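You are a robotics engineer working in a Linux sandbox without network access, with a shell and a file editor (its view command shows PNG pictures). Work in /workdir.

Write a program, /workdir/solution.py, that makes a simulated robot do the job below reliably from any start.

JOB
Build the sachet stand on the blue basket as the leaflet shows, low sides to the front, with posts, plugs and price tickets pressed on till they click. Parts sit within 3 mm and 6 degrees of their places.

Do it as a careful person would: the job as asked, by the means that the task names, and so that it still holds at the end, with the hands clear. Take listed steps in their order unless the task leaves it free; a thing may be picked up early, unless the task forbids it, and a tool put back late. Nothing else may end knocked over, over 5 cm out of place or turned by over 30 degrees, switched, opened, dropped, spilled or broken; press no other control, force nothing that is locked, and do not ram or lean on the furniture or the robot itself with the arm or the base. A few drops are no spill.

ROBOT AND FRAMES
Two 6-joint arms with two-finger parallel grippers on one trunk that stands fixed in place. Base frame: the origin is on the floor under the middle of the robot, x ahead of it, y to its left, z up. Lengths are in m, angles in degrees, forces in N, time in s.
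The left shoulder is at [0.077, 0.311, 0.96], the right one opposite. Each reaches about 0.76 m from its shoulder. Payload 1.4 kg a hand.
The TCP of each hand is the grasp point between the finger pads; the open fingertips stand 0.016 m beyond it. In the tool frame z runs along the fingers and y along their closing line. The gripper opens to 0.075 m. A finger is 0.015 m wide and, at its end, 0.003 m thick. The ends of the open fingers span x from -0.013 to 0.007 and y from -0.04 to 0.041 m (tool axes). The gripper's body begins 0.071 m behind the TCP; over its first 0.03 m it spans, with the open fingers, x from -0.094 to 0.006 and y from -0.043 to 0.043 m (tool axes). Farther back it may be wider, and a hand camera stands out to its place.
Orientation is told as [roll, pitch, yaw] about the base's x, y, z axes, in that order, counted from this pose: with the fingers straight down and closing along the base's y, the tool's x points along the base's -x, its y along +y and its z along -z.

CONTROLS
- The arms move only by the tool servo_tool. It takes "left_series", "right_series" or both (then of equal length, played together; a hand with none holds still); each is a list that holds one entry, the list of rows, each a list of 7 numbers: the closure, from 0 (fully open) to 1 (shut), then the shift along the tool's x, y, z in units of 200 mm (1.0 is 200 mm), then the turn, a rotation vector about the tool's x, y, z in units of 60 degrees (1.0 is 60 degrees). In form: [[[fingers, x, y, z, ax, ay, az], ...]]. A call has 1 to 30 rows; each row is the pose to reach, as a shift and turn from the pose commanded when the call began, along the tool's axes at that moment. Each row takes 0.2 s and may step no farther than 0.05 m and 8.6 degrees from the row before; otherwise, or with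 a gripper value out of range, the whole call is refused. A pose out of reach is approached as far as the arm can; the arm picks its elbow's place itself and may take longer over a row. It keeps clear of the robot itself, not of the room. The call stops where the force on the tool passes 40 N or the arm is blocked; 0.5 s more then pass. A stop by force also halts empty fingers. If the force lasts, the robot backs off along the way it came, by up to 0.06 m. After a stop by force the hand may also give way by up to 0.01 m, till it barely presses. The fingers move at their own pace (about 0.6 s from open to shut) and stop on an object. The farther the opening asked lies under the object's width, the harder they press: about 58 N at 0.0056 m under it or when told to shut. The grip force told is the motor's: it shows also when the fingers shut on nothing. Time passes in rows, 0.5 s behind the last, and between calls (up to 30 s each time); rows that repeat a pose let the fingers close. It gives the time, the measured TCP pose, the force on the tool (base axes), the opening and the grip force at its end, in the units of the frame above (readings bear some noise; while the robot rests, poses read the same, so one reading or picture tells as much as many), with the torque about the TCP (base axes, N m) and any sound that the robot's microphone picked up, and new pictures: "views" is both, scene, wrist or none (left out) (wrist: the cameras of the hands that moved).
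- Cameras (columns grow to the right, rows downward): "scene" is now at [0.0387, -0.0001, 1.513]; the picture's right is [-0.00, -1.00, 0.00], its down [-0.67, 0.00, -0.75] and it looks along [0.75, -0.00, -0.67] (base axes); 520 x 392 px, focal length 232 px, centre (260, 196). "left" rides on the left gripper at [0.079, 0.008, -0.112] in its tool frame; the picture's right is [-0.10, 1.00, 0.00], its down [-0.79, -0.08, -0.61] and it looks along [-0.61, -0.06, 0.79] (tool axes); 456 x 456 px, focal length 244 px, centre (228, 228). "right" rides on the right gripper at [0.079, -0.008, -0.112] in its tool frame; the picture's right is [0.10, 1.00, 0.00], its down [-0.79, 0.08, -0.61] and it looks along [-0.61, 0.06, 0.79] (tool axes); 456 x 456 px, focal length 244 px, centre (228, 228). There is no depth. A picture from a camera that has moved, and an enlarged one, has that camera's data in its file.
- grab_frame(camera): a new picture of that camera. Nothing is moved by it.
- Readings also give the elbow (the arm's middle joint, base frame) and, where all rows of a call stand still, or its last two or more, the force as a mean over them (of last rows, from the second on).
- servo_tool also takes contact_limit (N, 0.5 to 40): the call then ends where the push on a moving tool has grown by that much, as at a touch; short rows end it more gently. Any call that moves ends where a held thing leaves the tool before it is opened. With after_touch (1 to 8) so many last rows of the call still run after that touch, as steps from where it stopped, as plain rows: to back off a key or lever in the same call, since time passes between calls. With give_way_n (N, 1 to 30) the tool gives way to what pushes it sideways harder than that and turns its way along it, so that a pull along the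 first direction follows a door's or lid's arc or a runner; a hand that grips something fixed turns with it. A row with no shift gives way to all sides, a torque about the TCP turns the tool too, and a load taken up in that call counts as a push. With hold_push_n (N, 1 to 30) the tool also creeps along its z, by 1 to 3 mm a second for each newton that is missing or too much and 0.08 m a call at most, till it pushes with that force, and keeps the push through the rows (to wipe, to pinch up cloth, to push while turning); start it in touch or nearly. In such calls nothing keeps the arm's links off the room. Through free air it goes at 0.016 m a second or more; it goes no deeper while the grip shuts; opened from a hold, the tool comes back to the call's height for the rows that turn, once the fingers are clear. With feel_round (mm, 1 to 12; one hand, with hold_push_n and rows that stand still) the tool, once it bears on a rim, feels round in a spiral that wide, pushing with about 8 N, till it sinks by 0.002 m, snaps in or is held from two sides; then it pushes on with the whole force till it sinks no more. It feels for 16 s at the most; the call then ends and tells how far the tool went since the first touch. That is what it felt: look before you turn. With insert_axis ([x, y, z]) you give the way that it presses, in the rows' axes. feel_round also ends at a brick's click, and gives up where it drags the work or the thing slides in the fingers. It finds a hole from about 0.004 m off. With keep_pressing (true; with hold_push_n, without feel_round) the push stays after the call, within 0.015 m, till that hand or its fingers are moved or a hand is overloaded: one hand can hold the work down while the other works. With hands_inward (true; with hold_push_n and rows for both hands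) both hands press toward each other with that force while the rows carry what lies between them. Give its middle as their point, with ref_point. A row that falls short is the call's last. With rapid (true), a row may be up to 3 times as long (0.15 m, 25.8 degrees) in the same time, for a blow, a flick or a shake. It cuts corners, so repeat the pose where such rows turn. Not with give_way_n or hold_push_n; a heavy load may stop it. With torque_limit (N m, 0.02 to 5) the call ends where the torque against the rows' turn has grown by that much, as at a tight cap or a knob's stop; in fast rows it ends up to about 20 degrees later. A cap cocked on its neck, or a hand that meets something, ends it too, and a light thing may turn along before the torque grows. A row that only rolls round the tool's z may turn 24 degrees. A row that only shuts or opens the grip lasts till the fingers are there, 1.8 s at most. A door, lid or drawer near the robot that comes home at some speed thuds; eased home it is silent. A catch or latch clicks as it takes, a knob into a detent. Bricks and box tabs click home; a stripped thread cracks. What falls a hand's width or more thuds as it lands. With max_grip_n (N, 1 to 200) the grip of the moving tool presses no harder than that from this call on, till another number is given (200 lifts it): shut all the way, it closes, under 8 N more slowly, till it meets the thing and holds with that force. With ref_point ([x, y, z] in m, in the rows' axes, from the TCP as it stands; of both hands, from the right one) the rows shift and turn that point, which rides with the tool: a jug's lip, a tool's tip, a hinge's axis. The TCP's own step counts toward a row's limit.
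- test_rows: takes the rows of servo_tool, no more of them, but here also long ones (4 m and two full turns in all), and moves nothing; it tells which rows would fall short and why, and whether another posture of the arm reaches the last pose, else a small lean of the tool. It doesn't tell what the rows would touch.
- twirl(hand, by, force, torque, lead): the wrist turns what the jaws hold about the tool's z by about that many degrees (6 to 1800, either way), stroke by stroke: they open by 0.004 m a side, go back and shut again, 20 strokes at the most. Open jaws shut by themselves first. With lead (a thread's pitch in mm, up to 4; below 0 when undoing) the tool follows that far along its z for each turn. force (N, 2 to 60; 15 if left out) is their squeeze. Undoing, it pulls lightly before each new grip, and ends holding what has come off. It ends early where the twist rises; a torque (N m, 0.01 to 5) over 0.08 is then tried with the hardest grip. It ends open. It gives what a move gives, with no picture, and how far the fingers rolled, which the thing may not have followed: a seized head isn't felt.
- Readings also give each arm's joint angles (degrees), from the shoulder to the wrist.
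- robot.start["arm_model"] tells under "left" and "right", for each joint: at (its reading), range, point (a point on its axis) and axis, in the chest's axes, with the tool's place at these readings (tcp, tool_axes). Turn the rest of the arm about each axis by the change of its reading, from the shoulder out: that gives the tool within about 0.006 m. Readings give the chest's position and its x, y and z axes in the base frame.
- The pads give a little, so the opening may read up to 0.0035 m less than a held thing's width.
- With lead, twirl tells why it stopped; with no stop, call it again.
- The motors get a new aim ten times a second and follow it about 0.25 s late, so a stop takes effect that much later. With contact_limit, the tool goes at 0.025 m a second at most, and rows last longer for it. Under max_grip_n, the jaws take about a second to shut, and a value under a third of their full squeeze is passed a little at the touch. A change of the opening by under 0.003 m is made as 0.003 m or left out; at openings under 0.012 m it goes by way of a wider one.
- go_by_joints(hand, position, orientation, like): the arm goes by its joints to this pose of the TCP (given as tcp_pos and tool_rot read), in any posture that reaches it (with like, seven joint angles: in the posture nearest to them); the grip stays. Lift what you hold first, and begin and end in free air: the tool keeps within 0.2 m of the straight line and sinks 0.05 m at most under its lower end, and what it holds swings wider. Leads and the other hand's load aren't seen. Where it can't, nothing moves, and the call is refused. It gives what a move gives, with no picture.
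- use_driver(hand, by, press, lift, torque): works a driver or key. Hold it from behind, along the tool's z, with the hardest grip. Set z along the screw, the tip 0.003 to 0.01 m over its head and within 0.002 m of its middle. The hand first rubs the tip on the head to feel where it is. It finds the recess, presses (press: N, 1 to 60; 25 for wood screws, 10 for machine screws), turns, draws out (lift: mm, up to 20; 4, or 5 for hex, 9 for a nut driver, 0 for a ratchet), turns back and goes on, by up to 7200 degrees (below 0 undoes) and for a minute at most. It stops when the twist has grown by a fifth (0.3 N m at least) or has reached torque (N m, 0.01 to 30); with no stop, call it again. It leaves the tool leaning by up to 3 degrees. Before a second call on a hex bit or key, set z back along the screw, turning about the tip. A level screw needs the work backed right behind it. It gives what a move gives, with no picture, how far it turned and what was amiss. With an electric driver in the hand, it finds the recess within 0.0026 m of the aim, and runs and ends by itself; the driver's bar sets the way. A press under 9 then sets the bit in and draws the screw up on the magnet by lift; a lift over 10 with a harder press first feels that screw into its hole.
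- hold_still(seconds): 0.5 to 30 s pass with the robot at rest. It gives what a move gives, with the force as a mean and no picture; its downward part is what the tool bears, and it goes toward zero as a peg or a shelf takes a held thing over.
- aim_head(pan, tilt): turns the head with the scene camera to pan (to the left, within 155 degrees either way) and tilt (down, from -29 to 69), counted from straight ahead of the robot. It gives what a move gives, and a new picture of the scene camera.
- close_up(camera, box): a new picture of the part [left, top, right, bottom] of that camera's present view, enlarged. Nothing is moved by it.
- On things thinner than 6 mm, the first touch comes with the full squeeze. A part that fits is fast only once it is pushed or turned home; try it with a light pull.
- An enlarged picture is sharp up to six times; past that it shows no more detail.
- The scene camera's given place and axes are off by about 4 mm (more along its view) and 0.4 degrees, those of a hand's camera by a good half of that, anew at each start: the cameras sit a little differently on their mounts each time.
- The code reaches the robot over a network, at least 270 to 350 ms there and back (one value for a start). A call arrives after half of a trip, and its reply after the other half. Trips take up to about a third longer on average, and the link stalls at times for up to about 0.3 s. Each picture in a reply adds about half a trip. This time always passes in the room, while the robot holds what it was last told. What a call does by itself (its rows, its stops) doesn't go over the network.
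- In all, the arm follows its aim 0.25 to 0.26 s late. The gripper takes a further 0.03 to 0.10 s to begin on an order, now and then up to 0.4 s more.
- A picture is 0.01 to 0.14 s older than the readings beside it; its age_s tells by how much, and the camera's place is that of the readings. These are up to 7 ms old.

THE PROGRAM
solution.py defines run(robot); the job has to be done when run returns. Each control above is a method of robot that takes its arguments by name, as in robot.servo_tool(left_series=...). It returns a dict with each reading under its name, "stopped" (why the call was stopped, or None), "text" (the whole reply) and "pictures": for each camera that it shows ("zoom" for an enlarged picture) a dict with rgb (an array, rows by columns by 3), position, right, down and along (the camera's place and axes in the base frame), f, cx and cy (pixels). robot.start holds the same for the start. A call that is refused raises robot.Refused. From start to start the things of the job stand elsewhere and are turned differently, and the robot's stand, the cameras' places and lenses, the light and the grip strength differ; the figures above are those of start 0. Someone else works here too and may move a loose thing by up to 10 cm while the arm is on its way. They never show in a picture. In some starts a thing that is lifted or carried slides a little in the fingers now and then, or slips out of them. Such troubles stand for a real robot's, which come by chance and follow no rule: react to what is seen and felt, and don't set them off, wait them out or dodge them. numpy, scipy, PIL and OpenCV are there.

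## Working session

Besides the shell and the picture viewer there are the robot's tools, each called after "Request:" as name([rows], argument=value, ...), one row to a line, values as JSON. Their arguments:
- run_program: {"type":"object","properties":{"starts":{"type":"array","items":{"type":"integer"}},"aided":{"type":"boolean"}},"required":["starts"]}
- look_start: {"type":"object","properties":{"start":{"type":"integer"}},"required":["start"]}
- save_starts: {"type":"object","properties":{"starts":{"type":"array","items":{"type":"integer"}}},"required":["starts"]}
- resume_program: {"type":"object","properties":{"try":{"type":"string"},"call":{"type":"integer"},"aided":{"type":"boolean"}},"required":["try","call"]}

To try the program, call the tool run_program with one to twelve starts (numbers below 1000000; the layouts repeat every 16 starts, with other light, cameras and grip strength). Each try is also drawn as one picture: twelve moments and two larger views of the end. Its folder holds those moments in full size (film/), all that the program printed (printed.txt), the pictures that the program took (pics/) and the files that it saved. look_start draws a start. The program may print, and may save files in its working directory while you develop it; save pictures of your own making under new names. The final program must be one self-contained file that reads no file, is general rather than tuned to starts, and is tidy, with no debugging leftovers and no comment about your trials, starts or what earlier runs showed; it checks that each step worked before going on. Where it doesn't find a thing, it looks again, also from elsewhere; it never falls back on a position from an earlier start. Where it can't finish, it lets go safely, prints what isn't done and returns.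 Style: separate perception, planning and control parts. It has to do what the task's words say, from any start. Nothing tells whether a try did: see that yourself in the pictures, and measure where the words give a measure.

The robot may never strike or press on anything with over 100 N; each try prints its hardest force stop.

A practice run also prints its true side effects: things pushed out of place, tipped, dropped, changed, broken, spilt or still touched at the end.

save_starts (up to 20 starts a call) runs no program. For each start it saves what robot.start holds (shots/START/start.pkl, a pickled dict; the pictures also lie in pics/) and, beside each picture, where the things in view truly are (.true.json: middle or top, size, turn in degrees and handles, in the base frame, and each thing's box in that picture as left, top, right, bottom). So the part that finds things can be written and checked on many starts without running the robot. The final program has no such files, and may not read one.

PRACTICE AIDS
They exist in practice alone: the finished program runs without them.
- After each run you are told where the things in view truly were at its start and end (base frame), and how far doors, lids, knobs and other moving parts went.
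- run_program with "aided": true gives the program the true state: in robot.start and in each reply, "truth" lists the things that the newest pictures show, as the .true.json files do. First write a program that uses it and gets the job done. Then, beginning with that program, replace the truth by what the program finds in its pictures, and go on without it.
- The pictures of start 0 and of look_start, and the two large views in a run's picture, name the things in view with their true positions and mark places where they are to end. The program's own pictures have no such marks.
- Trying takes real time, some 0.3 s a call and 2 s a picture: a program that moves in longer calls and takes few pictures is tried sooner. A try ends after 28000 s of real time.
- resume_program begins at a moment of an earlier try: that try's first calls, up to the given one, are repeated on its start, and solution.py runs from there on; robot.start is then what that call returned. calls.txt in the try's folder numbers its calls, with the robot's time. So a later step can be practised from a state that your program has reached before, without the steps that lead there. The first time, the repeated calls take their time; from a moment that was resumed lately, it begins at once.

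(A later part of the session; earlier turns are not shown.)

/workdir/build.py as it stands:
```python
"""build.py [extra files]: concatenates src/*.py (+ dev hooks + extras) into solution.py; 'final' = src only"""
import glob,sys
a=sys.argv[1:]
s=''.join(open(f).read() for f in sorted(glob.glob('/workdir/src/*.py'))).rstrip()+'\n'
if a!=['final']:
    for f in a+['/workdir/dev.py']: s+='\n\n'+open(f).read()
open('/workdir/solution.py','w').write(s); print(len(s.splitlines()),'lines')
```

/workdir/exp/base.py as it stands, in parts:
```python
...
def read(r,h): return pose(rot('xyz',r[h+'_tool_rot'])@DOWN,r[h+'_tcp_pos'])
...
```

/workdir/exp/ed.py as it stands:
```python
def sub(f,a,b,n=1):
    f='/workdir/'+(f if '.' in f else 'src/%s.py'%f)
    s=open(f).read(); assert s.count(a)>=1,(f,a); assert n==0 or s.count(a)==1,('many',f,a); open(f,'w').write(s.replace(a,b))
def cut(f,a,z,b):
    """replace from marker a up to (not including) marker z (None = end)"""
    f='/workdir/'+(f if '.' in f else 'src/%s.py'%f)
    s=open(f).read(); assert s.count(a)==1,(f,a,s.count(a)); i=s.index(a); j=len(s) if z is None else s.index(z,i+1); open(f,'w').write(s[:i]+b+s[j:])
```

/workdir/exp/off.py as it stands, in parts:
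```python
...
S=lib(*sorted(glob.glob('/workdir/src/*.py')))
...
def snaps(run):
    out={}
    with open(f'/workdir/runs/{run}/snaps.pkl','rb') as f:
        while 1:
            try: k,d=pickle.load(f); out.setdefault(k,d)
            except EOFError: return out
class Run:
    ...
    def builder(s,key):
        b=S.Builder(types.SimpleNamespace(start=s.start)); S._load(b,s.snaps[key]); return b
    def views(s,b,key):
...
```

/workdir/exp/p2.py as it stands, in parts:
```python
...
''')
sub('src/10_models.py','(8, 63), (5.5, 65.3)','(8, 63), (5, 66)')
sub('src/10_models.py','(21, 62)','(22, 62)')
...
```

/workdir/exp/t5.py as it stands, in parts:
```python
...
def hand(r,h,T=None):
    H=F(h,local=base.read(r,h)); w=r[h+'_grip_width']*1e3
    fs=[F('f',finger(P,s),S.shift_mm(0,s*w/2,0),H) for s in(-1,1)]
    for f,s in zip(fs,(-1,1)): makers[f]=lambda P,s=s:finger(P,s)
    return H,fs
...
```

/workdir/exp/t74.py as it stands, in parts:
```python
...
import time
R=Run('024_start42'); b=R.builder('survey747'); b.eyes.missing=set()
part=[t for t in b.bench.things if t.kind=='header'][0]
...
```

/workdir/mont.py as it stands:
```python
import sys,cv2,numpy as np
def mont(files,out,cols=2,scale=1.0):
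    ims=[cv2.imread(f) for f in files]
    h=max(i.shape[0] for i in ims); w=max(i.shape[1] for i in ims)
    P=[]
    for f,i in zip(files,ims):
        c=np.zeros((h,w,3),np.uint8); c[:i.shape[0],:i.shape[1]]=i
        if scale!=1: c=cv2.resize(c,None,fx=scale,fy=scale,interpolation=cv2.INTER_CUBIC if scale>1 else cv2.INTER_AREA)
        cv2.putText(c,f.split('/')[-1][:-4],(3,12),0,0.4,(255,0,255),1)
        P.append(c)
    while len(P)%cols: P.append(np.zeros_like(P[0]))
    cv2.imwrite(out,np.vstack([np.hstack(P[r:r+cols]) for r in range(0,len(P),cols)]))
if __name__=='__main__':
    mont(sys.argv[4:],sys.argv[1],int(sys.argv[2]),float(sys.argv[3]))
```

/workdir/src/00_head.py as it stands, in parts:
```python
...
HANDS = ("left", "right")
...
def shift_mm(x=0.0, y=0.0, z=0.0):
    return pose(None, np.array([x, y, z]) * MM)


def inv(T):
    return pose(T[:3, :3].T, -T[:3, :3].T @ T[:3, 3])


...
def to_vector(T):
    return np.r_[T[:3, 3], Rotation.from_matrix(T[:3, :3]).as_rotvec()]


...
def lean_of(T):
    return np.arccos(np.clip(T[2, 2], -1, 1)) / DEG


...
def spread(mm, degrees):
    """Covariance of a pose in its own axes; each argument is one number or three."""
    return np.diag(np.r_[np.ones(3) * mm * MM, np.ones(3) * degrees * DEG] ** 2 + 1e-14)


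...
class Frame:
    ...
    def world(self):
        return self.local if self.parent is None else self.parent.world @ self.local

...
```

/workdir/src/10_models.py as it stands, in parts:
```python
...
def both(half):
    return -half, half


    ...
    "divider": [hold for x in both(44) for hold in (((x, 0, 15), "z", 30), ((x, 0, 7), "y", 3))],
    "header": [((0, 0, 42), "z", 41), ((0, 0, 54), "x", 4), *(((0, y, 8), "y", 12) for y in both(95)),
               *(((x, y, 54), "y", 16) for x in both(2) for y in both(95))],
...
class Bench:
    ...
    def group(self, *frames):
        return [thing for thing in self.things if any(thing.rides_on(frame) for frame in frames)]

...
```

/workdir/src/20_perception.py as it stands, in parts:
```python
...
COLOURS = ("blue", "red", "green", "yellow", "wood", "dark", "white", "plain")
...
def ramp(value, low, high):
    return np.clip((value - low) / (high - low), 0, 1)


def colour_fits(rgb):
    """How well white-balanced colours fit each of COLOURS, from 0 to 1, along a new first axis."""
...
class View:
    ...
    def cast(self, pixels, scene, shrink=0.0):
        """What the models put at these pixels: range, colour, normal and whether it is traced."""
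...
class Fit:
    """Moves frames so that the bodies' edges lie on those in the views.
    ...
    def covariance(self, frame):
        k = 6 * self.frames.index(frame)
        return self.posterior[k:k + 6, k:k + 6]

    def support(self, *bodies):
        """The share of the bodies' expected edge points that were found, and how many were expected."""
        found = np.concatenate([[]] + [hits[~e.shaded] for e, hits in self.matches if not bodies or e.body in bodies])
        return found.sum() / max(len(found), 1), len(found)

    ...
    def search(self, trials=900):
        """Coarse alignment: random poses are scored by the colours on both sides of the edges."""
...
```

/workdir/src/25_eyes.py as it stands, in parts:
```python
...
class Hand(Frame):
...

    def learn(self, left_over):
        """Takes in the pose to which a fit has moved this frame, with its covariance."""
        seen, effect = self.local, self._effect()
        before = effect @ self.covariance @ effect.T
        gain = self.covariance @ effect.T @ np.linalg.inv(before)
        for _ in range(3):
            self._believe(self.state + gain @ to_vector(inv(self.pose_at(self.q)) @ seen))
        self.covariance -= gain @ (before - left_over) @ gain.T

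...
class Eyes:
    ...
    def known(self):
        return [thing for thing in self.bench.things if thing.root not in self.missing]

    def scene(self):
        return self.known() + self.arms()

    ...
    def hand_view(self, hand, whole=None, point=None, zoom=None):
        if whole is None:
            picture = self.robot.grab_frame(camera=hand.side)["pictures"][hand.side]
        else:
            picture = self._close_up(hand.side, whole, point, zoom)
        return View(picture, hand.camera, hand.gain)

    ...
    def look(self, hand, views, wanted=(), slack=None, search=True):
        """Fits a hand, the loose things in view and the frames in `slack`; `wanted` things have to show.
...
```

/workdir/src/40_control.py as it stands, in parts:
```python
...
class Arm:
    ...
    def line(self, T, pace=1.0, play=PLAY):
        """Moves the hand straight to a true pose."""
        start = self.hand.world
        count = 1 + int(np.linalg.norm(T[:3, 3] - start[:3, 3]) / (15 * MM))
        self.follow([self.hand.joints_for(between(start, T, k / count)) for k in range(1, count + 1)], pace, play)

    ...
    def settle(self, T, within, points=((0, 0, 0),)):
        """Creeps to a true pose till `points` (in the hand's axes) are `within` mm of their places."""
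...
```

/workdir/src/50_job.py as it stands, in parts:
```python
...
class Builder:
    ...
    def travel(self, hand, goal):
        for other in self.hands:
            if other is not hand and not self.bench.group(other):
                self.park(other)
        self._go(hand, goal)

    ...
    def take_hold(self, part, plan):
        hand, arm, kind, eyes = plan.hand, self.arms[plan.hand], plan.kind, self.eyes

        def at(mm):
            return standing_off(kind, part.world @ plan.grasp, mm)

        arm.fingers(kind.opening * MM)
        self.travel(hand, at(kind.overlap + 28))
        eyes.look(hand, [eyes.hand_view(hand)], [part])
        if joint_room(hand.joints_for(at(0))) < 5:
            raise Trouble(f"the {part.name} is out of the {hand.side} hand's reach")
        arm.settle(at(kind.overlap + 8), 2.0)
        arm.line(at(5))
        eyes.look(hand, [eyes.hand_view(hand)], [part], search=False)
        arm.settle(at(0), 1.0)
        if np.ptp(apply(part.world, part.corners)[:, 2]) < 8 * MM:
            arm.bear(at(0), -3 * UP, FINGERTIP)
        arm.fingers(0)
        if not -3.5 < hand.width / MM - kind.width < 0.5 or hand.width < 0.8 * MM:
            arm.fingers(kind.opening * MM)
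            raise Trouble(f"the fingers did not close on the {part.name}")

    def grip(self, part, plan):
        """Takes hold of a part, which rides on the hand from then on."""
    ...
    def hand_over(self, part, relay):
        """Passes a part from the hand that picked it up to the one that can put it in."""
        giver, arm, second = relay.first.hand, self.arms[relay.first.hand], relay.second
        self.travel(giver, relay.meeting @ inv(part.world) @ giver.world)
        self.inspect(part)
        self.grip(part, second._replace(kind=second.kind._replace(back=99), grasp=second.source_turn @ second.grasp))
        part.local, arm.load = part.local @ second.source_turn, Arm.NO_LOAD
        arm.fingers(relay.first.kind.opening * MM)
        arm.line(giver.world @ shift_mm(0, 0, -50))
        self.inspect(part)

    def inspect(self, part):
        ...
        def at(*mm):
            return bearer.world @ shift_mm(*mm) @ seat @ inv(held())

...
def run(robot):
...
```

```bash
cd /workdir && ls runs/025_start42/pics | head -3; ls runs/025_start42/pics/*.png | wc -l; cat > exp/t77.py <<'E'
from off import *
R=Run('025_start42'); R.start=Run('024_start42').start; print(R.ok,len(R.files))
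if not R.ok:
    files=sorted(glob.glob('/workdir/runs/025_start42/pics/*.png'),key=lambda f:int(os.path.basename(f).split('_')[0])); calls=list(R.files); R.files=dict(zip(calls,files[-len(calls):]))
for d in R.snaps.values(): d['call']-=730
def v(a,b): return S.to_vector(S.inv(a)@b)*np.repeat([1e3,57.3],3)
for key in ('fit073','fit078','fit094'):
  for hs,gs in (((3,.5),(3,3)),((12,2),(3,3)),((12,2),(5,8)),((3,.5),(5,8))):
    b=R.builder(key); hand,views=R.views(b,key); part=b.bench.group(hand)[0]
    H,G=hand.world.copy(),hand.grip.local.copy()
    f=S.Fit(views,b.eyes.known(),b.eyes.scene(),{hand:S.spread(*hs),hand.grip:S.spread([gs[0],.5,gs[0]],gs[1])}).run().run()
    print(key,hs,gs,'%.2f/%d'%f.support(part),'%.2f'%f.support()[0],v(H,hand.local),v(G,hand.grip.local),np.degrees(hand.q).round())
E
./py exp/t77.py
```

```text
1000_zoom.json
1000_zoom.png
1001_zoom.json
116
False 115
fit073 (3, 0.5) (3, 3) 0.37/38 0.81 [ 8.8  -3.85 -1.61 -0.05  0.95  0.91] [-4.18 -0.01 -2.31 -0.71 -1.63  0.31] [24. 73. 35. 28. -0.  2.]
fit073 (12, 2) (3, 3) 0.40/40 0.81 [ 8.38 -4.06 -1.32  0.18  0.98  1.17] [-3.    0.01 -2.37 -0.13 -2.28  0.23] [24. 73. 35. 28. -0.  2.]
fit073 (12, 2) (5, 8) 0.33/51 0.77 [ 8.82 -3.88 -1.51  0.01  1.05  0.95] [-3.05 -0.1  -1.15 -3.51 -6.63 -0.97] [24. 73. 35. 28. -0.  2.]
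fit073 (3, 0.5) (5, 8) 0.33/46 0.78 [ 8.79 -3.85 -1.62 -0.05  0.94  0.92] [-4.77 -0.02 -1.65 -1.45 -1.93  0.01] [24. 73. 35. 28. -0.  2.]
fit078 (3, 0.5) (3, 3) 0.28/149 0.63 [-0.81 -0.56  0.46 -0.03 -0.01 -0.07] [ 0.92 -0.28  0.47 -2.08 -3.48  0.52] [ 54. -14. 123.  -5.  -4. -16.]
fit078 (12, 2) (3, 3) 0.42/137 0.72 [-6.08 -6.51 17.9  -0.77 -0.07  1.5 ] [ 0.75 -0.21  0.88  0.32 -3.73  1.86] [ 54. -14. 123.  -5.  -4. -16.]
fit078 (12, 2) (5, 8) 0.65/124 0.84 [-10.49  -6.52  13.94   0.92  -1.36  -1.08] [-3.19  0.09  0.25  0.56  7.44  2.28] [ 54. -14. 123.  -5.  -4. -16.]
fit078 (3, 0.5) (5, 8) 0.27/150 0.62 [-0.53 -4.02 -0.58  0.02 -0.   -0.03] [ 1.66 -0.12 -0.39  1.18 -4.31  2.43] [ 54. -14. 123.  -5.  -4. -16.]
fit094 (3, 0.5) (3, 3) 0.38/166 0.71 [ 0.95 -0.77  0.01  0.01  0.01  0.18] [-1.11 -0.03  2.64 -1.59 -0.81  0.72] [ 52. -16. 134. -23.  -7. -17.]
fit094 (12, 2) (3, 3) 0.55/170 0.78 [-3.29 -6.45 16.98  0.01  0.66  2.15] [ 0.66  0.02  2.08  1.   -1.76  2.81] [ 52. -16. 134. -23.  -7. -17.]
fit094 (12, 2) (5, 8) 0.42/205 0.70 [-12.4   -4.42  10.06   0.9   -0.52  -0.76] [-1.69 -0.05  2.15  1.65  0.19  3.41] [ 52. -16. 134. -23.  -7. -17.]
fit094 (3, 0.5) (5, 8) 0.42/161 0.73 [-0.55 -4.08 -0.15  0.02 -0.    0.02] [-0.53 -0.19  0.65  2.16  0.29  3.87] [ 52. -16. 134. -23.  -7. -17.]
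```

```bash
cd /workdir && grep -n -A14 "fit072" runs/025_start42/printed.txt | cut -c1-160 | head -8; grep -E "fit0(09|22|34|46|58|87|99) " runs/025_start42/printed.txt | cut -c1-150;  cd runs/025_start42; ../../py ../../mont.py /tmp/m.png 1 0.8 fit073.jpg fit085.jpg
```

```text
116:   fit072 c905 p79 0.2s 0.80/128 | right [-0.9  0.2 -0.2][ 0.2 -0.3 -0.1] | blue b 0.93/71 0.2 | header 1.00/17 0.2 | yellow 0.47/40 5.1
117-   settle 8 [ 0.5 -1.2 -0. ] [ 0.2 -0.1 -0.2]
118-   width 0.0106
119-   fit073 c919 p81 0.9s 0.82/305 | right [ 8.2 -4.4 -0.4][0.3 1.4 1.3] | grip [-4.4  0.2 -2.3][-1.  -1.7  0.2] 0.41/41 | blue b 0.92/228 0.2 | header 0.64/3
120-   fit074 c919 p81 0.8s 0.88/298 | right [ 9.3 -3.7 -1.7][-0.1  1.1  0.7] | grip [-3.6  0.1 -2.7][-1.6 -3.1  0. ] 0.79/34 | blue b 0.92/230 0.1 | header 0.7
121-   fit075 c919 p81 0.8s 0.87/301 | right [ 9.3 -3.7 -1.7][-0.1  1.1  0.7] | grip [-3.7  0.  -2.4][-2.  -3.1 -0.2] 0.74/38 | blue b 0.91/230 0.1 | header 0.7
122-   fit076 c919 p81 0.8s 0.83/302 | right [ 9.3 -3.7 -1.7][-0.1  1.1  0.7] | grip [-3.1 -0.  -2.1][-0.8 -3.6  0.1] 0.45/40 | blue b 0.92/230 0.1 | header 0.7
123-   fit077 c919 p81 0.8s 0.83/302 | right [ 9.3 -3.7 -1.7][-0.1  1.1  0.7] | grip [-3.1  0.  -1.9][-0.7 -4.2  0.2] 0.41/41 | blue b 0.92/230 0.1 | header 0.7
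   fit009 c769 p15 0.7s 0.96/407 | blue b 0.96/407 1.0
   fit022 c798 p29 0.7s 0.96/407 | blue b 0.96/407 0.3
   fit034 c828 p42 0.8s 0.96/407 | blue b 0.96/407 0.7
   fit046 c863 p55 0.7s 0.96/407 | blue b 0.96/407 1.1
   fit058 c887 p68 0.6s 0.96/407 | blue b 0.96/407 1.5
   fit087 c938 p88 0.7s 0.96/407 | blue b 0.96/407 0.6
   fit099 c950 p95 0.7s 0.96/407 | blue b 0.96/407 0.1
```

View /tmp/m.png

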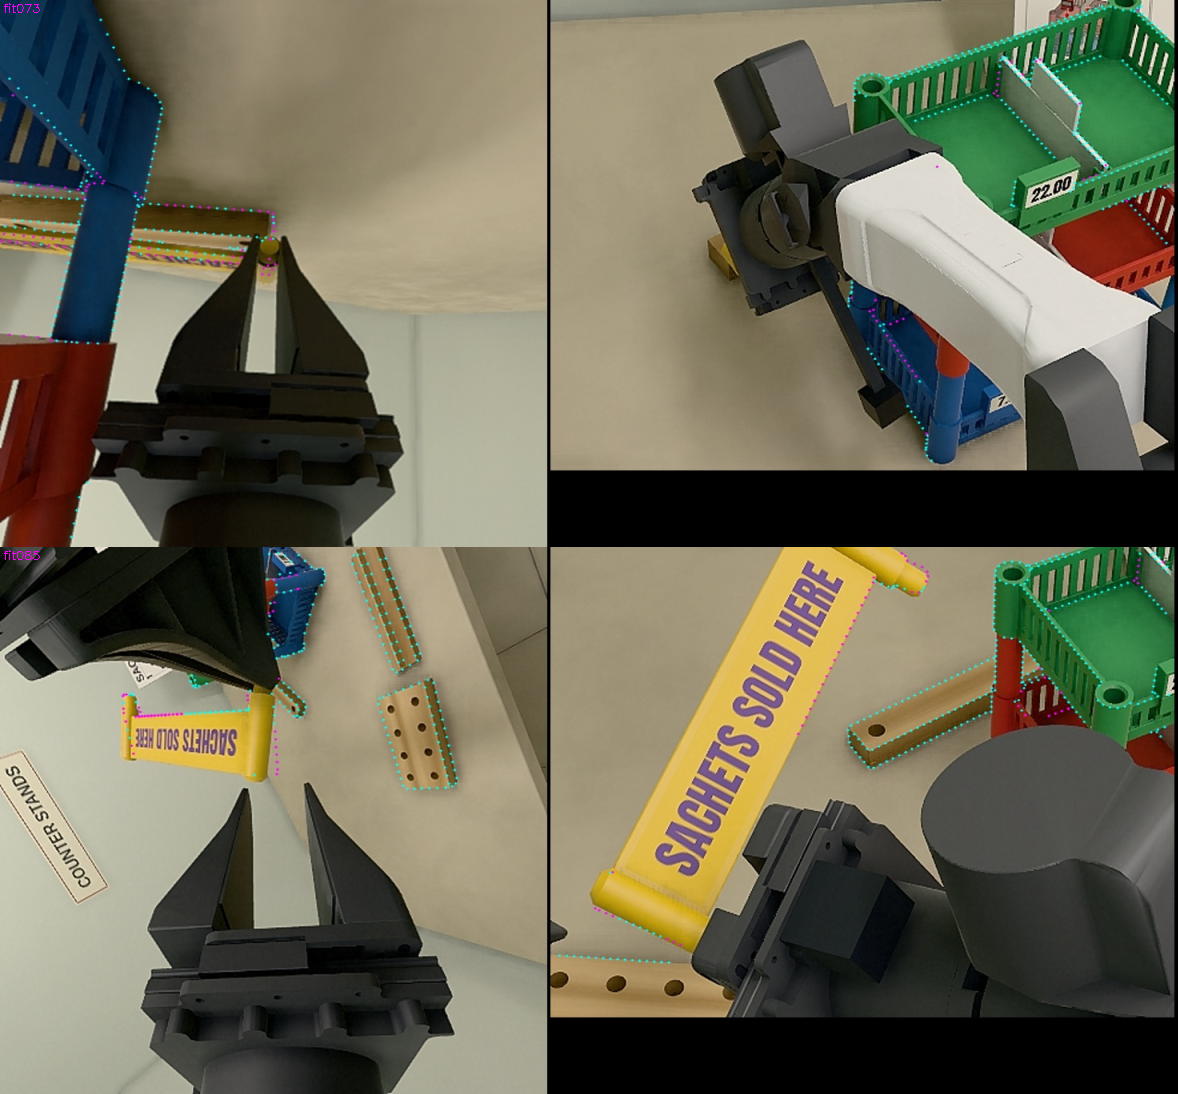

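```bash
cd /workdir && sed -n '1,/^class Fit/p' src/20_perception.py
```

```text
# ======================================================================================
# Perception: the models' edges are matched with the edges in the pictures.
# ======================================================================================

COLOURS = ("blue", "red", "green", "yellow", "wood", "dark", "white", "plain")
BLUE, RED, GREEN, YELLOW, WOOD, DARK, WHITE, PLAIN = range(8)
TABLE_RGB = np.array([150.0, 137.0, 108.0])


def ramp(value, low, high):
    return np.clip((value - low) / (high - low), 0, 1)


def colour_fits(rgb):
    """How well white-balanced colours fit each of COLOURS, from 0 to 1, along a new first axis."""
    total = rgb.sum(-1)
    r, g, b = np.moveaxis(rgb, -1, 0) / (total + 20)
    brightest = rgb.max(-1)
    blue = ramp(b - r, 0.10, 0.25)
    red = ramp(r - g, 0.22, 0.38)
    green = ramp(g - np.maximum(r, b), 0.08, 0.20)
    warm = ramp(r - g, 0.03, 0.07) * (1 - red)
    wood = ramp(r - b, 0.17, 0.25) * warm * ramp(brightest, 30, 45)
    yellow = ramp(g - b, 0.27, 0.35) * warm * ramp(brightest, 55, 85)
    grey = 1 - np.maximum.reduce([blue, red, green, ramp(r - b, 0.24, 0.36) * warm])
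    dark = ramp(brightest, 75, 45) * grey
    white = ramp(r - b, 0.24, 0.15) * ramp(brightest, 50, 75) * grey
    plain = ramp(brightest, 35, 55) * grey
    return np.array([blue, red, green, yellow, wood, dark, white, plain], np.float32)


def camera_pose(picture):
    axes = np.column_stack([picture["right"], picture["down"], picture["along"]])
    return pose(Rotation.from_matrix(axes).as_matrix(), picture["position"])


def passing(eye, rays, centre, radius):
    """Indices of the rays that pass through a ball."""
    offset = centre - eye
    clear = offset @ offset - radius ** 2
    return np.flatnonzero(rays @ offset > (np.sqrt(clear) if clear > 0 else -np.inf))


class View:
    """A picture and the frame of the camera that took it."""

    def __init__(self, picture, camera, gain):
        self.rgb = (np.asarray(picture["rgb"]) * gain).astype(np.float32)
        self.camera, self.f = camera, picture["f"]
        self.centre = np.array([picture["cx"], picture["cy"]]) - 0.5
        self.size = np.array(self.rgb.shape[1::-1])
        self._maps = {}

    def project(self, points):
        local = apply(inv(self.camera.world), points)
        depth = local[..., 2]
        return self.centre + self.f * local[..., :2] / np.maximum(depth, 1e-3)[..., None], depth

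    def rays(self, pixels):
        local = np.c_[(pixels - self.centre) / self.f, np.ones(len(pixels))]
        return unit(local) @ self.camera.world[:3, :3].T

    def shows(self, pixels, border=0):
        return np.all((pixels >= border) & (pixels <= self.size - 1 - border), axis=-1)

    def share_shown(self, body):
        pixels, depth = self.project(apply(body.world, body.skin[::3]))
        return np.mean(self.shows(pixels) & (depth > 0.02))

    def sample(self, pixels):
        return cv2.remap(self.rgb, pixels.astype(np.float32), None, cv2.INTER_CUBIC, borderMode=cv2.BORDER_REPLICATE)

    def lookup(self, colours, pixels, blur):
        """Blurred fit of the given colours at the given pixels."""
        if 0 not in self._maps:
            self._maps[0] = colour_fits(cv2.GaussianBlur(self.rgb, (0, 0), 0.6))
        if blur not in self._maps:
            self._maps[blur] = np.array([cv2.GaussianBlur(m, (0, 0), blur) for m in self._maps[0]])
        at = np.clip(pixels + 0.5, 0, self.size - 1).astype(np.int32)
        return self._maps[blur][colours, at[..., 1], at[..., 0]]

    def cast(self, pixels, scene, shrink=0.0):
        """What the models put at these pixels: range, colour, normal and whether it is traced."""
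        rays, eye = self.rays(pixels), self.camera.world[:3, 3]
        reach, colours = np.full(len(rays), np.inf), np.full(len(rays), PLAIN)
        normals, traced = np.zeros_like(rays), np.ones(len(rays), bool)
        for body in scene:
            T = body.world
            start, local = (eye - T[:3, 3]) @ T[:3, :3], rays @ T[:3, :3]
            if not len(passing(start, local, *body.ball)):
                continue
            for solid in body.solids:
                near = passing(start, local, *solid.ball)
                if len(near):
                    found, normal = solid.hit(start, local[near], shrink)
                    closer = found < reach[near]
                    near = near[closer]
                    reach[near], normals[near] = found[closer], normal[closer] @ T[:3, :3].T
                    colours[near], traced[near] = COLOURS.index(solid.colour), solid.traced
        return reach, colours, normals, traced


class Edges:
    """The edge points of one body that a view should show, with what lies on their two sides."""

    def __init__(self, view, body, scene, spacing=6.0):
        self.view, self.body = view, body
        T, eye = body.world, view.camera.world[:3, 3]
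        start = apply(inv(T), eye)
        points, tangents = _joined([
            s.outline(start, spacing * np.linalg.norm(s.ball[0] - start) / view.f) for s in body.solids if s.traced])
        pixels, depth = view.project(apply(T, points))
        keep = np.flatnonzero(view.shows(pixels, 4) & (depth > 0.025))
        reach = view.cast(pixels[keep], scene, 0.05 * MM)[0]
        keep = keep[reach > np.linalg.norm(points[keep] - start, axis=1)]
        points, pixels = points[keep], pixels[keep]
        along = unit(view.project(apply(T, points + 1e-5 * tangents[keep]))[0] - pixels)
        across = along[:, ::-1] * [1, -1]
        probes = pixels + np.array([-2.2, -0.15, 0.15, 2.2])[:, None, None] * across
        reach, colours, normals, traced = (
            a.reshape(4, len(pixels), *a.shape[1:]) for a in view.cast(probes.reshape(-1, 2), scene))
        rise = normals[2, :, 2] - normals[1, :, 2]
        clean = (colours[0] == colours[1]) & (colours[2] == colours[3])
        clean &= ~((colours == DARK) & ~traced).any(0)
        shaded = (np.abs(rise) > 0.6) & (normals[1:3, :, 2].max(0) > 0.6) & traced.all(0) & (colours[1] != DARK)
        shaded &= (np.abs(normals[0, :, 2] - normals[1, :, 2]) + np.abs(normals[3, :, 2] - normals[2, :, 2])) < 0.2
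        keep = clean & ((colours[1] != colours[2]) | shaded)
        self.points, self.pixels, self.across = points[keep], pixels[keep], across[keep]
        self.sides, self.solid_sides, self.rise = colours[1:3, keep], traced[1:3, keep], np.sign(rise[keep])
        self.shaded = self.sides[0] == self.sides[1]

    def __len__(self):
        return len(self.points)

    def motion(self, frames):
        """Pixel motion (n, 2, 6 per frame) as each frame moves along and about its own axes."""
        camera = self.view.camera
        points = apply(self.body.world, self.points)
        x, y, z = apply(inv(camera.world), points).T
        one, zero = np.ones_like(x), np.zeros_like(x)
        lens = np.array([[one, zero, -x / z], [zero, one, -y / z]]) * self.view.f / z
        lens = lens.transpose(2, 0, 1) @ camera.world[:3, :3].T
        blocks = []
        for frame in frames:
            T = frame.world
            shift = (self.body.rides_on(frame) - camera.rides_on(frame)) * lens @ T[:3, :3]
            blocks += [shift, np.cross(apply(inv(T), points)[:, None], shift)]
        return np.concatenate(blocks, axis=2)

    def candidates(self, span, count=5):
        """Offsets across each edge point at which the picture has a fitting edge, and their merit."""
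        steps = np.arange(-np.ceil(span) - 5, np.ceil(span) + 5.1, 0.5)
        line = self.pixels[:, None] + steps[:, None] * self.across[:, None]
        along = self.across[:, None, ::-1] * [1, -1]
        profile = sum(self.view.sample(line + k * along) for k in (-1, 0, 1)) / 3
        profile = cv2.GaussianBlur(np.maximum(profile, 0), (7, 1), 1.1)
        slope = np.gradient(profile, axis=1) * 2
        strength = np.linalg.norm(slope, axis=2)
        merit = self._colouring(colour_fits(profile))
        merit[self.shaded] *= 0.6 * (slope[self.shaded].sum(2) * self.rise[self.shaded, None] > 0)
        peak = (strength > np.roll(strength, 1, axis=1)) & (strength >= np.roll(strength, -1, axis=1))
        merit *= peak * ramp(strength, 2.0, 9.0) * (np.abs(steps) <= span + 1)
        merit *= strength / (cv2.dilate(strength, np.ones((1, 11), np.uint8)) + 1e-6)
        best = np.clip(np.argsort(-merit, axis=1)[:, :count], 1, len(steps) - 2)
        before, at, after = (np.take_along_axis(strength, best + k, 1) for k in (-1, 0, 1))
        fine = np.clip(0.25 * (after - before) / np.maximum(2 * at - before - after, 1e-6), -0.25, 0.25)
        return steps[best] + fine, np.take_along_axis(merit, best, 1)

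    def _colouring(self, fits):
        """How well the colours 2 to 4 pixels before and behind each step suit the edge."""
        rows, key = np.arange(len(self)), self.sides.min(0)
        first, second = (np.maximum(fits[colours, rows], fits[PLAIN] * ~solid[:, None])
                         for colours, solid in zip(self.sides, self.solid_sides))
        keyed = fits[key, rows] * np.where(key == self.sides[0], 1, -1)[:, None]

        def beside(values, side):
            return np.max([np.roll(values, side * k, axis=1) for k in (4, 6, 8)], axis=0)

        sides = beside(first, 1) * beside(second, -1)
        step = ramp(beside(keyed, 1) + beside(-keyed, -1), 0.15, 0.7)
        coloured = ~self.shaded & (key < WHITE) & (self.sides.max(0) != WOOD)
        return np.where(coloured[:, None], step * (0.3 + 0.7 * sides), sides)


class Fit:
```

```bash
cd /workdir && cat > exp/t78.py <<'E'
exec(open('/workdir/exp/t77.py').read().split("for key in")[0])
b=R.builder('fit078'); hand,views=R.views(b,'fit078'); V=views[-1]
for px in ((250,95),(200,180),(165,245),(120,200),(70,305),(300,150)):
    c=V.rgb[px[1]-1:px[1]+2,px[0]-1:px[0]+2].mean((0,1)); r,g,bl=c/(c.sum()+20); print(px,c,'g-b %.2f r-g %.2f r-b %.2f'%(g-bl,r-g,r-bl),S.colour_fits(c[None])[:,0])
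# statistics of yellow and wood and table pixels over the header steps of run 024
out={k:[] for k in (S.YELLOW,S.WOOD,S.PLAIN)}
for run in sorted(glob.glob('runs/024_*')):
    Q=Run(os.path.basename(run)); step=0
    for key in Q.snaps:
        if key.startswith('step'): step=int(key[4:])
        if step==16 and key.startswith('fit'):
            b=Q.builder(key); hand,views=Q.views(b,key)
            for V in views:
                g=np.mgrid[8:V.size[0]-8:5,8:V.size[1]-8:5]; px=g.reshape(2,-1).T; reach,col,_,_=V.cast(px,b.eyes.scene())
                for k in out:
                    m=cv2.erode((col==k).reshape(g.shape[1:]).astype(np.uint8),np.ones((3,3))).ravel()>0
                    c=cv2.GaussianBlur(V.rgb,(0,0),1)[px[m,1],px[m,0]]; out[k].append(c[::10] if k==S.PLAIN else c)
for k,c in out.items():
    c=np.vstack(c); r,g,bl=(c/(c.sum(1)+20)[:,None]).T
    for lo,hi in ((60,120),(120,170),(170,300)):
        m=(c.max(1)>lo)&(c.max(1)<=hi)&((g-bl>.12)|(k!=S.YELLOW))
        if m.sum(): print(S.COLOURS[k],lo,hi,m.sum(),'g-b',np.percentile((g-bl)[m],[1,5,25,50,75,95,99]),'r-g',np.percentile((r-g)[m],[5,50,95]))
E
./py exp/t78.py
```

```text
False 115
(250, 95) [222.58 178.91  66.09] g-b 0.23 r-g 0.09 r-b 0.32 [0.   0.   0.   0.   1.   0.   0.   0.33]
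(200, 180) [224.88 180.83  76.45] g-b 0.21 r-g 0.09 r-b 0.30 [0.   0.   0.   0.   1.   0.   0.   0.54]
(165, 245) [172.17 133.81  80.76] g-b 0.13 r-g 0.09 r-b 0.22 [0.   0.   0.   0.   0.68 0.   0.17 1.  ]
(120, 200) [212.6  171.64  67.11] g-b 0.22 r-g 0.09 r-b 0.31 [0.   0.   0.   0.   1.   0.   0.   0.43]
(70, 305) [160.44 126.33   4.52] g-b 0.39 r-g 0.11 r-b 0.50 [0. 0. 0. 1. 1. 0. 0. 0.]
(300, 150) [135.23 103.13  56.44] g-b 0.15 r-g 0.10 r-b 0.25 [0.   0.   0.   0.   1.   0.   0.   0.91]
yellow 60 120 6513 g-b [0.12 0.14 0.21 0.36 0.38 0.39 0.4 ] r-g [0.09 0.12 0.14]
yellow 120 170 13691 g-b [0.14 0.2  0.36 0.39 0.4  0.41 0.42] r-g [0.09 0.1  0.12]
yellow 170 300 3819 g-b [0.26 0.31 0.38 0.4  0.41 0.42 0.42] r-g [0.09 0.1  0.12]
wood 60 120 40269 g-b [0.13 0.15 0.19 0.21 0.24 0.28 0.3 ] r-g [0.08 0.13 0.16]
wood 120 170 22031 g-b [0.1  0.12 0.13 0.14 0.16 0.2  0.22] r-g [0.07 0.1  0.13]
wood 170 300 1092 g-b [0.09 0.1  0.11 0.12 0.12 0.13 0.14] r-g [0.07 0.08 0.09]
plain 60 120 5667 g-b [-0.23 -0.09  0.05  0.08  0.1   0.14  0.29] r-g [-0.13  0.03  0.09]
plain 120 170 31822 g-b [0.01 0.03 0.04 0.05 0.07 0.08 0.09] r-g [-0.01  0.    0.04]
plain 170 300 23390 g-b [0.02 0.02 0.03 0.04 0.04 0.06 0.07] r-g [-0.01 -0.    0.03]
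```

```bash
cd /workdir && cat > exp/t79.py <<'E'
from off import *
import re
rows=[]
for run in sorted(glob.glob('runs/02[24]_*')):
    sn=snaps(os.path.basename(run)); t=open(run+'/printed.txt').read()
    for key,d in sn.items():
        m=key.startswith('fit') and re.search(key+r' c\d+ p\d+ \S+ \S+ \| (left|right) \[([^\]]*)\]',t)
        if m:
            h=d['hands'][S.HANDS.index(m.group(1))][0]; rows.append((np.degrees(np.linalg.norm(h['q']-h['seen_at'])),np.linalg.norm([float(x) for x in m.group(2).split()])))
r=np.array(rows)
for lo,hi in ((0,5),(5,20),(20,40),(40,60),(60,80),(80,100),(100,130),(130,300)):
    m=(r[:,0]>=lo)&(r[:,0]<hi)
    if m.any(): print(lo,hi,m.sum(),np.percentile(r[m,1],[50,90,99,100]))
E
./py exp/t79.py
```

```text
0 5 518 [0.42 1.   1.89 2.5 ]
5 20 832 [0.65 1.24 3.16 4.54]
20 40 77 [0.92 2.33 5.72 5.73]
40 60 153 [1.64 3.26 7.08 8.77]
60 80 124 [1.45 3.19 8.44 8.9 ]
80 100 158 [ 1.06  2.97  7.82 13.13]
100 130 91 [1.5  2.93 5.57 6.8 ]
130 300 15 [3.01 7.65 9.58 9.87]
```

```bash
cd /workdir && cat > /tmp/e.py <<'E'
from ed import *
sub('20_perception','''    yellow = ramp(g - b, 0.27, 0.35) * warm * ramp(brightest, 55, 85)
''','''    yellow = np.maximum(ramp(g - b, 0.27, 0.35) * ramp(brightest, 55, 85), ramp((g - b) * total, 70, 90)) * warm
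''')
sub('25_eyes','''    def learn(self, left_over):''','''    def distrust(self):
        """Allows for the errors of a posture unlike those of the last looks."""
        self.covariance[:6, :6] += 6 * np.diag(self.WANDER ** 2)

    def learn(self, left_over):''')
sub('50_job','''        self.travel(giver, relay.meeting @ inv(part.world) @ giver.world)
''','''        self.travel(giver, relay.meeting @ inv(part.world) @ giver.world)
        giver.distrust()
''')
sub('50_job','''        arm.line(giver.world @ shift_mm(0, 0, -50))
''','''        arm.line(giver.world @ shift_mm(0, 0, -50))
        giver.distrust()
''')
sub('50_job','''        eyes.look(hand, [eyes.hand_view(hand)], [part], search=False)
        arm.settle(at(0), 1.0)''','''        eyes.look(hand, [eyes.hand_view(hand)], [part] * bool(lean_of(part.world) < 45), search=False)
        arm.settle(at(0), 1.0)''')
sub('10_models','''*(((0, y, 8), "y", 12) for y in both(95)),''','''*(((0, y, 14), "y", 16) for y in both(95)),''')
E
./py /tmp/e.py; cat exp/t74.py; ./py exp/t74.py; cat src/22_fallen.py | head -110; sed -n '/^def plan_slide/,/^def plan_route/p' src/30_planning.py
```

```text
from off import *
import time
R=Run('024_start42'); b=R.builder('survey747'); b.eyes.missing=set()
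part=[t for t in b.bench.things if t.kind=='header'][0]
def slide(sl): print('slide',sl.plan.hand.side,np.round(sl.goal[:3,3]*1e3),sl.cost); sl.handle.parent.put(sl.goal)
b.slide=slide
t=time.time(); r=b.prepare_relay(part,b.bench.baskets['green'],S.shift_mm(60,0,31))
print(r and (r.first.hand.side,r.first.cost,r.first.kind.width,r.second.cost,np.round(r.second.grasp[:3,3]*1e3)),time.time()-t)
slide left [ 632. -219.  740.] 3.884514077445601
('right', np.float64(8.899431288723935), 16, np.float64(5.491581738512969), array([ -9., 103.,  61.])) 51.27757716178894
class Patches:
    """The patches of a part's colour in a view that the known things do not account for."""

    def __init__(self, view, part, scene):
        self.view, self.eye = view, view.camera.world[:3, 3]
        rgb = cv2.GaussianBlur(view.rgb, (0, 0), 0.8)
        fits, colour = colour_fits(rgb), COLOURS.index(part.colour)
        mask = fits[colour] > 0.5
        if colour == WHITE:
            mask &= rgb[..., 0] - rgb[..., 2] < 0.065 * (rgb.sum(-1) + 20)
            mask &= cv2.dilate(fits[BLUE], np.ones((7, 7))) < 0.5
        pixels = np.dstack(np.meshgrid(*map(np.arange, view.size))).reshape(-1, 2)
        rays = view.rays(pixels).reshape(rgb.shape)
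        reach, colours = (found.reshape(mask.shape) for found in view.cast(pixels, scene)[:2])
        reach = np.minimum(reach, (TABLE_Z - self.eye[2]) / np.minimum(rays[..., 2], -1e-3))
        self.ground = self.eye + reach[..., None] * rays
        self.depth = view.project(self.ground)[1]
        self.depth[cv2.dilate(np.isin(colours, (colour, DARK)) * 1.0, np.ones((5, 5))) > 0] = 0
        mask &= (self.depth > 0) & np.all(np.abs(self.ground[..., :2] - (0.6, 0)) < (0.26, 0.62), axis=-1)
        self.mask = mask.astype(np.uint8)
        self.gaps = cv2.distanceTransform(1 - self.mask, cv2.DIST_L2, 3)

    def spots(self, size):
        """Area and place of each patch that is no longer than `size`."""
        count, labels = cv2.connectedComponents(cv2.dilate(self.mask, np.ones((9, 9))))
        for label in range(1, count):
            at = np.argwhere((labels == label) & (self.mask > 0))
            place = np.median(self.ground[tuple(at.T)], axis=0)
            scale = self.view.project(place)[1] / self.view.f
            if len(at) * scale ** 2 > (7 * MM) ** 2 and np.ptp(at, axis=0).max() * scale < size:
                yield len(at) * scale ** 2, place + 15 * MM * unit(self.eye - place)

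    def favour(self, points, tolerance):
        """From 1 for points that show on a patch to -1 for those that should and do not."""
        pixels, depth = self.view.project(points)
        column, row = np.moveaxis(np.clip(pixels + 0.5, 0, self.view.size - 1).astype(np.int32), -1, 0)
        favour = 1 - 2 * np.minimum(self.gaps[row, column] * depth / (self.view.f * tolerance), 1)
        return np.where(depth - tolerance > self.depth[row, column], -0.15, favour) * self.view.shows(pixels)


class Silhouette:
    """Points on the faces that have a part's colour, and how much of each shows from each direction."""

    def __init__(self, part, count=400):
        random = np.random.default_rng(0)
        hulls = [ConvexHull(solid.corners) for solid in part.solids if solid.colour == part.colour]
        corners = np.vstack([hull.points[hull.simplices] for hull in hulls])
        area = np.linalg.norm(np.cross(corners[:, 1] - corners[:, 0], corners[:, 2] - corners[:, 0]), axis=1)
        picks = np.searchsorted(np.cumsum(area), (np.arange(count) + 0.5) / count * area.sum())
        self.part = part
        self.normals = np.vstack([hull.equations[:, :3] for hull in hulls])[picks]
        self.points = np.einsum("nk,nkj->nj", random.dirichlet((1, 1, 1), count), corners[picks])
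        self.directions = unit(random.normal(size=(1000, 3)))
        self.shown = np.maximum(self.directions @ self.normals.T, 0)
        for shown, eye in zip(self.shown, self.directions):
            rays = self.points + 0.25 * MM * self.normals - eye
            reach = np.min([solid.hit(eye, unit(rays), 0)[0] for solid in part.solids], axis=0)
            shown *= reach > np.linalg.norm(rays, axis=1)

    def merit(self, patches, turns, centres, tolerance):
        """How well poses cover the patches. A white part stands out from the table only where it faces upward."""
        points = (self.points - self.part.ball[0]) @ turns.transpose(0, 2, 1) + centres[:, None]
        least = -ramp(turns[:, 2] @ self.normals.T, 0.0, 0.6) if self.part.colour == "white" else -1
        total = -np.maximum(TABLE_Z - tolerance - points[..., 2].min(1), 0) / MM
        for seen in patches:
            direction = (np.einsum("ni,nij->nj", seen.eye - centres, turns) @ self.directions.T).argmax(1)
            total += (self.shown[direction] * np.maximum(seen.favour(points, tolerance), least)).sum(1)
        return total

    def likely_poses(self, patches, place, turns, tilting, trials=60):
        """The poses near a place at which the part covers the patches best, each with its merit."""
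        random, (middle, radius) = np.random.default_rng(0), self.part.ball
        centres = np.tile(place, (len(turns), 1))
        for stride, kept in zip(np.geomspace(1, 0.04, 18), np.geomspace(2 * len(turns), 12, 18).astype(int)):
            steps = random.normal(size=(len(turns) * trials, 6)) * stride
            steps[::trials] = 0
            twists = Rotation.from_rotvec(steps[:, 3:] * (tilting, tilting, 1) * 20 * DEG).as_matrix()
            turns = twists @ turns.repeat(trials, axis=0)
            centres = centres.repeat(trials, axis=0) + steps[:, :3] * (8 * MM + 0.15 * radius)
            merit = self.merit(patches, turns, centres, MM + 0.15 * stride * radius)
            best = np.arange(0, len(merit), trials) + merit.reshape(-1, trials).argmax(1)
            best = best[np.argsort(-merit[best])[:kept]]
            turns, centres, merit = turns[best], centres[best], merit[best]
        return [(value, pose(R, centre - R @ middle)) for value, R, centre in zip(merit, turns, centres)]


def fit_fallen(part, views, scene, place):
    """Puts a part where the views show it near a place, flat on one of its sides or leaning, and gives that fit."""
    patches, silhouette = [Patches(view, part, scene) for view in views], Silhouette(part)
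    sides = [turn("x", angle) for angle in (0, 90, 180, 270)] + [turn("y", angle) for angle in both(90)]
    flat = np.array([turn("z", yaw) @ side for yaw in range(0, 360, 40) for side in sides])
    scores, results = [], []
    for tilting, turns in enumerate((flat, Rotation.random(60, 0).as_matrix())):
        for merit, T in silhouette.likely_poses(patches, place, turns, tilting):
            part.put(T)
            fit = Fit(views, [part], scene + [part], {part: spread(2, 2 + 3 * tilting)}).run(False)
            scores.append((merit, sum(np.sum(hits - 0.5) for _, hits in fit.matches), tilting))
            results.append((fit, part.local))
    fit, part.local = results[np.argmax(scores / np.max(scores, axis=0, initial=1) @ (1.0, 0.6, -0.1))]
    return fit


def plan_slide(basket, goal, hands, bench):
    """The best hold for sliding a basket, with all that it bears, to a goal on the table."""
    start, best = basket.world, NO_SLIDE
    others = [thing for thing in bench.things if not thing.rides_on(basket)]
    for handle, hand in itertools.product(bench.handles(basket), [hand for hand in hands if not bench.group(hand)]):
        kind = KINDS[handle.kind]
        before, after = (Sweep(hand, kind.opening * MM, things) for things in (bench.things, others))
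        for cost, grasp in grasps(handle.kind):
            taking, S = best_turn(before, handle.world, grasp, kind, best.cost - cost)
            first, last = (T @ handle.local @ S @ grasp for T in (start, goal))
            cost += taking + strain(hand, last)
            if cost < best.cost:
                room = min(map(after.room, (between(first, last, 0.5), last, standing_off(kind, last, 30))))
                cost += 8 * max(1.2 - room, 0) ** 2 if room > 0.3 else np.inf
                best = cheapest([best, Slide(cost, handle, goal, Plan(cost, hand, kind, grasp, S, S))])
    return best


def free_places(basket, things):
    """Places on the table to which a basket can slide, with a cost, the nearest first."""
    start, others = basket.world, [thing for thing in things if not thing.rides_on(basket)]
    skin = np.vstack([apply(inv(start) @ t.world, t.skin[::3]) for t in things if t.rides_on(basket)])
    moves = itertools.product(range(-120, 16, 15), range(-160, 161, 20))
    for x, y in sorted(moves, key=lambda move: np.hypot(*move))[1:]:
        way = [shift_mm(k * x, k * y) @ start for k in (0.5, 1.0)]
        if all(clearance(apply(T, skin), others).min() > 8 * MM for T in way):
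            yield 3 + np.hypot(x, y) / 25, way[-1]


def free_spot(sweep):
    """The nearest pose, leaning no more than now, at which a hand or what it holds all but touches the bare table."""
    hand, options = sweep.hand, []
    for share, x, y in itertools.product((0, 0.5, 1), range(420, 721, 30), range(-540, 541, 30)):
        T = pose(between(hand.world, rest_pose(hand.side), share)[:3, :3], (x * MM, y * MM, 0))
        T[2, 3] = TABLE_Z + MM - apply(T, sweep.points)[:, 2].min()
        options.append((share + np.linalg.norm((T - hand.world)[:3, 3]), T))
    for _, T in sorted(options, key=lambda option: option[0]):
        if strain(hand, T) < 12 and clearance(apply(T, sweep.points), sweep.obstacles).min() > 12 * MM:
            if sweep.room(shift_mm(0, 0, 70) @ T) > 1:
                return T
    raise Trouble("there is no free spot on the table")


def plan_help(baskets, best_plan, hands, bench, limit, least=EASY_MOVE):
    """A slide of one of the baskets after which `best_plan` finds a move that costs less than `limit`.

    No move is expected to cost less than `least`.
    """
    options = []
    for basket in baskets:
        for cost, goal in free_places(basket, bench.things):
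            to_spend = min([limit] + [option[0] + 0.5 for option in options]) - cost
            if to_spend > least:
                with basket.imagined_at(goal):
                    options.append((cost + best_plan(to_spend).cost, basket, goal))
    for cost, basket, goal in sorted(options, key=lambda option: option[0]):
        slide = plan_slide(basket, goal, hands, bench) if cost < limit else NO_SLIDE
        if slide.handle:
            return slide
    return NO_SLIDE


def plan_route(sweep, goal):
```

```bash
cd /workdir && cat > /tmp/e.py <<'E'
from ed import *
sub('50_job','''        eyes.look(hand, [eyes.hand_view(hand)], [part] * bool(lean_of(part.world) < 45), search=False)
''','''        fallen = part.parent is None and lean_of(part.world) > 45
        eyes.look(hand, [eyes.hand_view(hand)], [] if fallen else [part], search=False)
''')
E
./py /tmp/e.py; cat exp/opt_drop.py; ./py build.py exp/opt_snap.py
```

```text
_ORDER=globals().get('_ORDER',[0,2,17,1,103,207])
_dropped=set(); _MODE=[0]
_place0=Builder.place
def _place(self,hand,part,bearer,seat):
    arm=self.arms[hand]
    if _MODE[0]:
        self.setbacks=99; raise KeyError
    if self.done not in _dropped:
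        _dropped.add(self.done)
        share=max(_RNG[0].uniform(-0.15,0.5),0)
        goal=shift_mm(0,0,60)@bearer.world@seat@inv(part.world)@hand.world
        if share:
            arm.shift((0,0,_RNG[0].uniform(10,40))); self._go(hand,between(hand.world,goal,share))
            arm.line(hand.world@pose(turn('y',_RNG[0].normal()*8)@turn('x',_RNG[0].normal()*5)))
        print('   DROP share %.2f at'%share,apply(part.world,part.ball[0]),'c',_D['call'])
        arm.fingers(KINDS[part.kind].opening*MM)
        raise Stopped('test drop')
    if part.kind=='plug' and len(_ORDER)<19:
        self.insert(hand,part,bearer,seat); self.release(hand,part,bearer,seat); return
    return _place0(self,hand,part,bearer,seat)
Builder.place=_place
_RNG=[0]
def _build(self):
    _RNG[0]=np.random.default_rng(int(abs(self.bench.stand.world[0,3])*1e6))
    steps=list(leaflet_steps())
    for n in _ORDER:
        _MODE[0],n=divmod(n,100)
        kind,colour,bearer,at=steps[n]; self.done=n
        if kind=='plug': bearer='green'
        part=min([t for t in self.bench.things if (t.kind,t.colour)==(kind,colour) and (t.parent is None or getattr(t.parent,'colour',0)=='wood')],key=lambda p:p.world[1,3])
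        try: self.insist(self.mount,part,self.bench.baskets[bearer],shift_mm(*at)); print('RESULT ok',n,self.setbacks)
        except KeyError:
            if _MODE[0]==2: part.source.parent=None
            self.give_up(); print('RESULT put down',n,part.root.name,part.world[:3,3])
        except Trouble as e:
            print('RESULT failed',n,e); self.give_up()
            if part in self.eyes.missing: self.bench.things.remove(part); self.eyes.missing.remove(part)
Builder.build=_build
Builder.PATIENCE=2
2256 lines
```

Request:
resume_program(try="024_start42", call=730)

```text
start 42: the program ran to its end; ended at 2381 s after 209 calls; force stops 0; side effects: none; picture: runs/026_start42/film.png
truly, at the start (base frame, m): blue basket middle [0.62, -0.071, 0.762], turned -89.0 degrees; basket divider middle [0.467, -0.243, 0.774], turned -92.0 degrees; red basket middle [0.682, 0.211, 0.762], turned -106.0 degrees; basket divider middle [0.465, -0.283, 0.774], turned -92.0 degrees; green basket middle [0.646, -0.349, 0.762], turned -93.0 degrees; basket divider middle [0.464, -0.323, 0.774], turned -92.0 degrees; header sign middle [0.789, -0.092, 0.781], turned -61.0 degrees; blue price ticket middle [0.46, -0.087, 0.769], turned -93.0 degrees; blue post middle [0.491, 0.224, 0.788], turned -99.0 degrees; blue post middle [0.484, 0.185, 0.788], turned -99.0 degrees; blue post middle [0.478, 0.145, 0.788], turned -99.0 degrees; blue post middle [0.472, 0.106, 0.788], turned -99.0 degrees; red price ticket middle [0.467, 0.029, 0.769], turned -93.0 degrees; red post middle [0.534, 0.217, 0.788], turned -99.0 degrees; red post middle [0.528, 0.178, 0.788], turned -99.0 degrees; red post middle [0.521, 0.138, 0.788], turned -99.0 degrees
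truly, at the end (base frame, m): blue basket middle [0.622, -0.091, 0.762], turned -91.0 degrees; basket divider middle [0.62, -0.091, 0.97], turned -91.0 degrees; red basket middle [0.621, -0.091, 0.862], turned -91.0 degrees; basket divider middle [0.622, -0.091, 0.87], turned -91.0 degrees; green basket middle [0.621, -0.091, 0.962], turned -91.0 degrees; basket divider middle [0.622, -0.091, 0.77], turned -91.0 degrees; header sign middle [0.681, -0.092, 1.004], turned -91.0 degrees; blue price ticket middle [0.562, -0.045, 0.773], turned -91.0 degrees; blue post middle [0.563, 0.005, 0.812], turned -136.0 degrees; blue post middle [0.56, -0.185, 0.812], turned -141.0 degrees; blue post middle [0.68, -0.186, 0.812], turned -130.0 degrees; red price ticket middle [0.562, -0.045, 0.873], turned -91.0 degrees; red post middle [0.563, 0.005, 0.912], turned -121.0 degrees; red post middle [0.683, 0.003, 0.912], turned -131.0 degrees; red post middle [0.56, -0.185, 0.912], turned -130.0 degrees; green price ticket middle [0.562, -0.046, 0.974], turned -91.0 degrees
```

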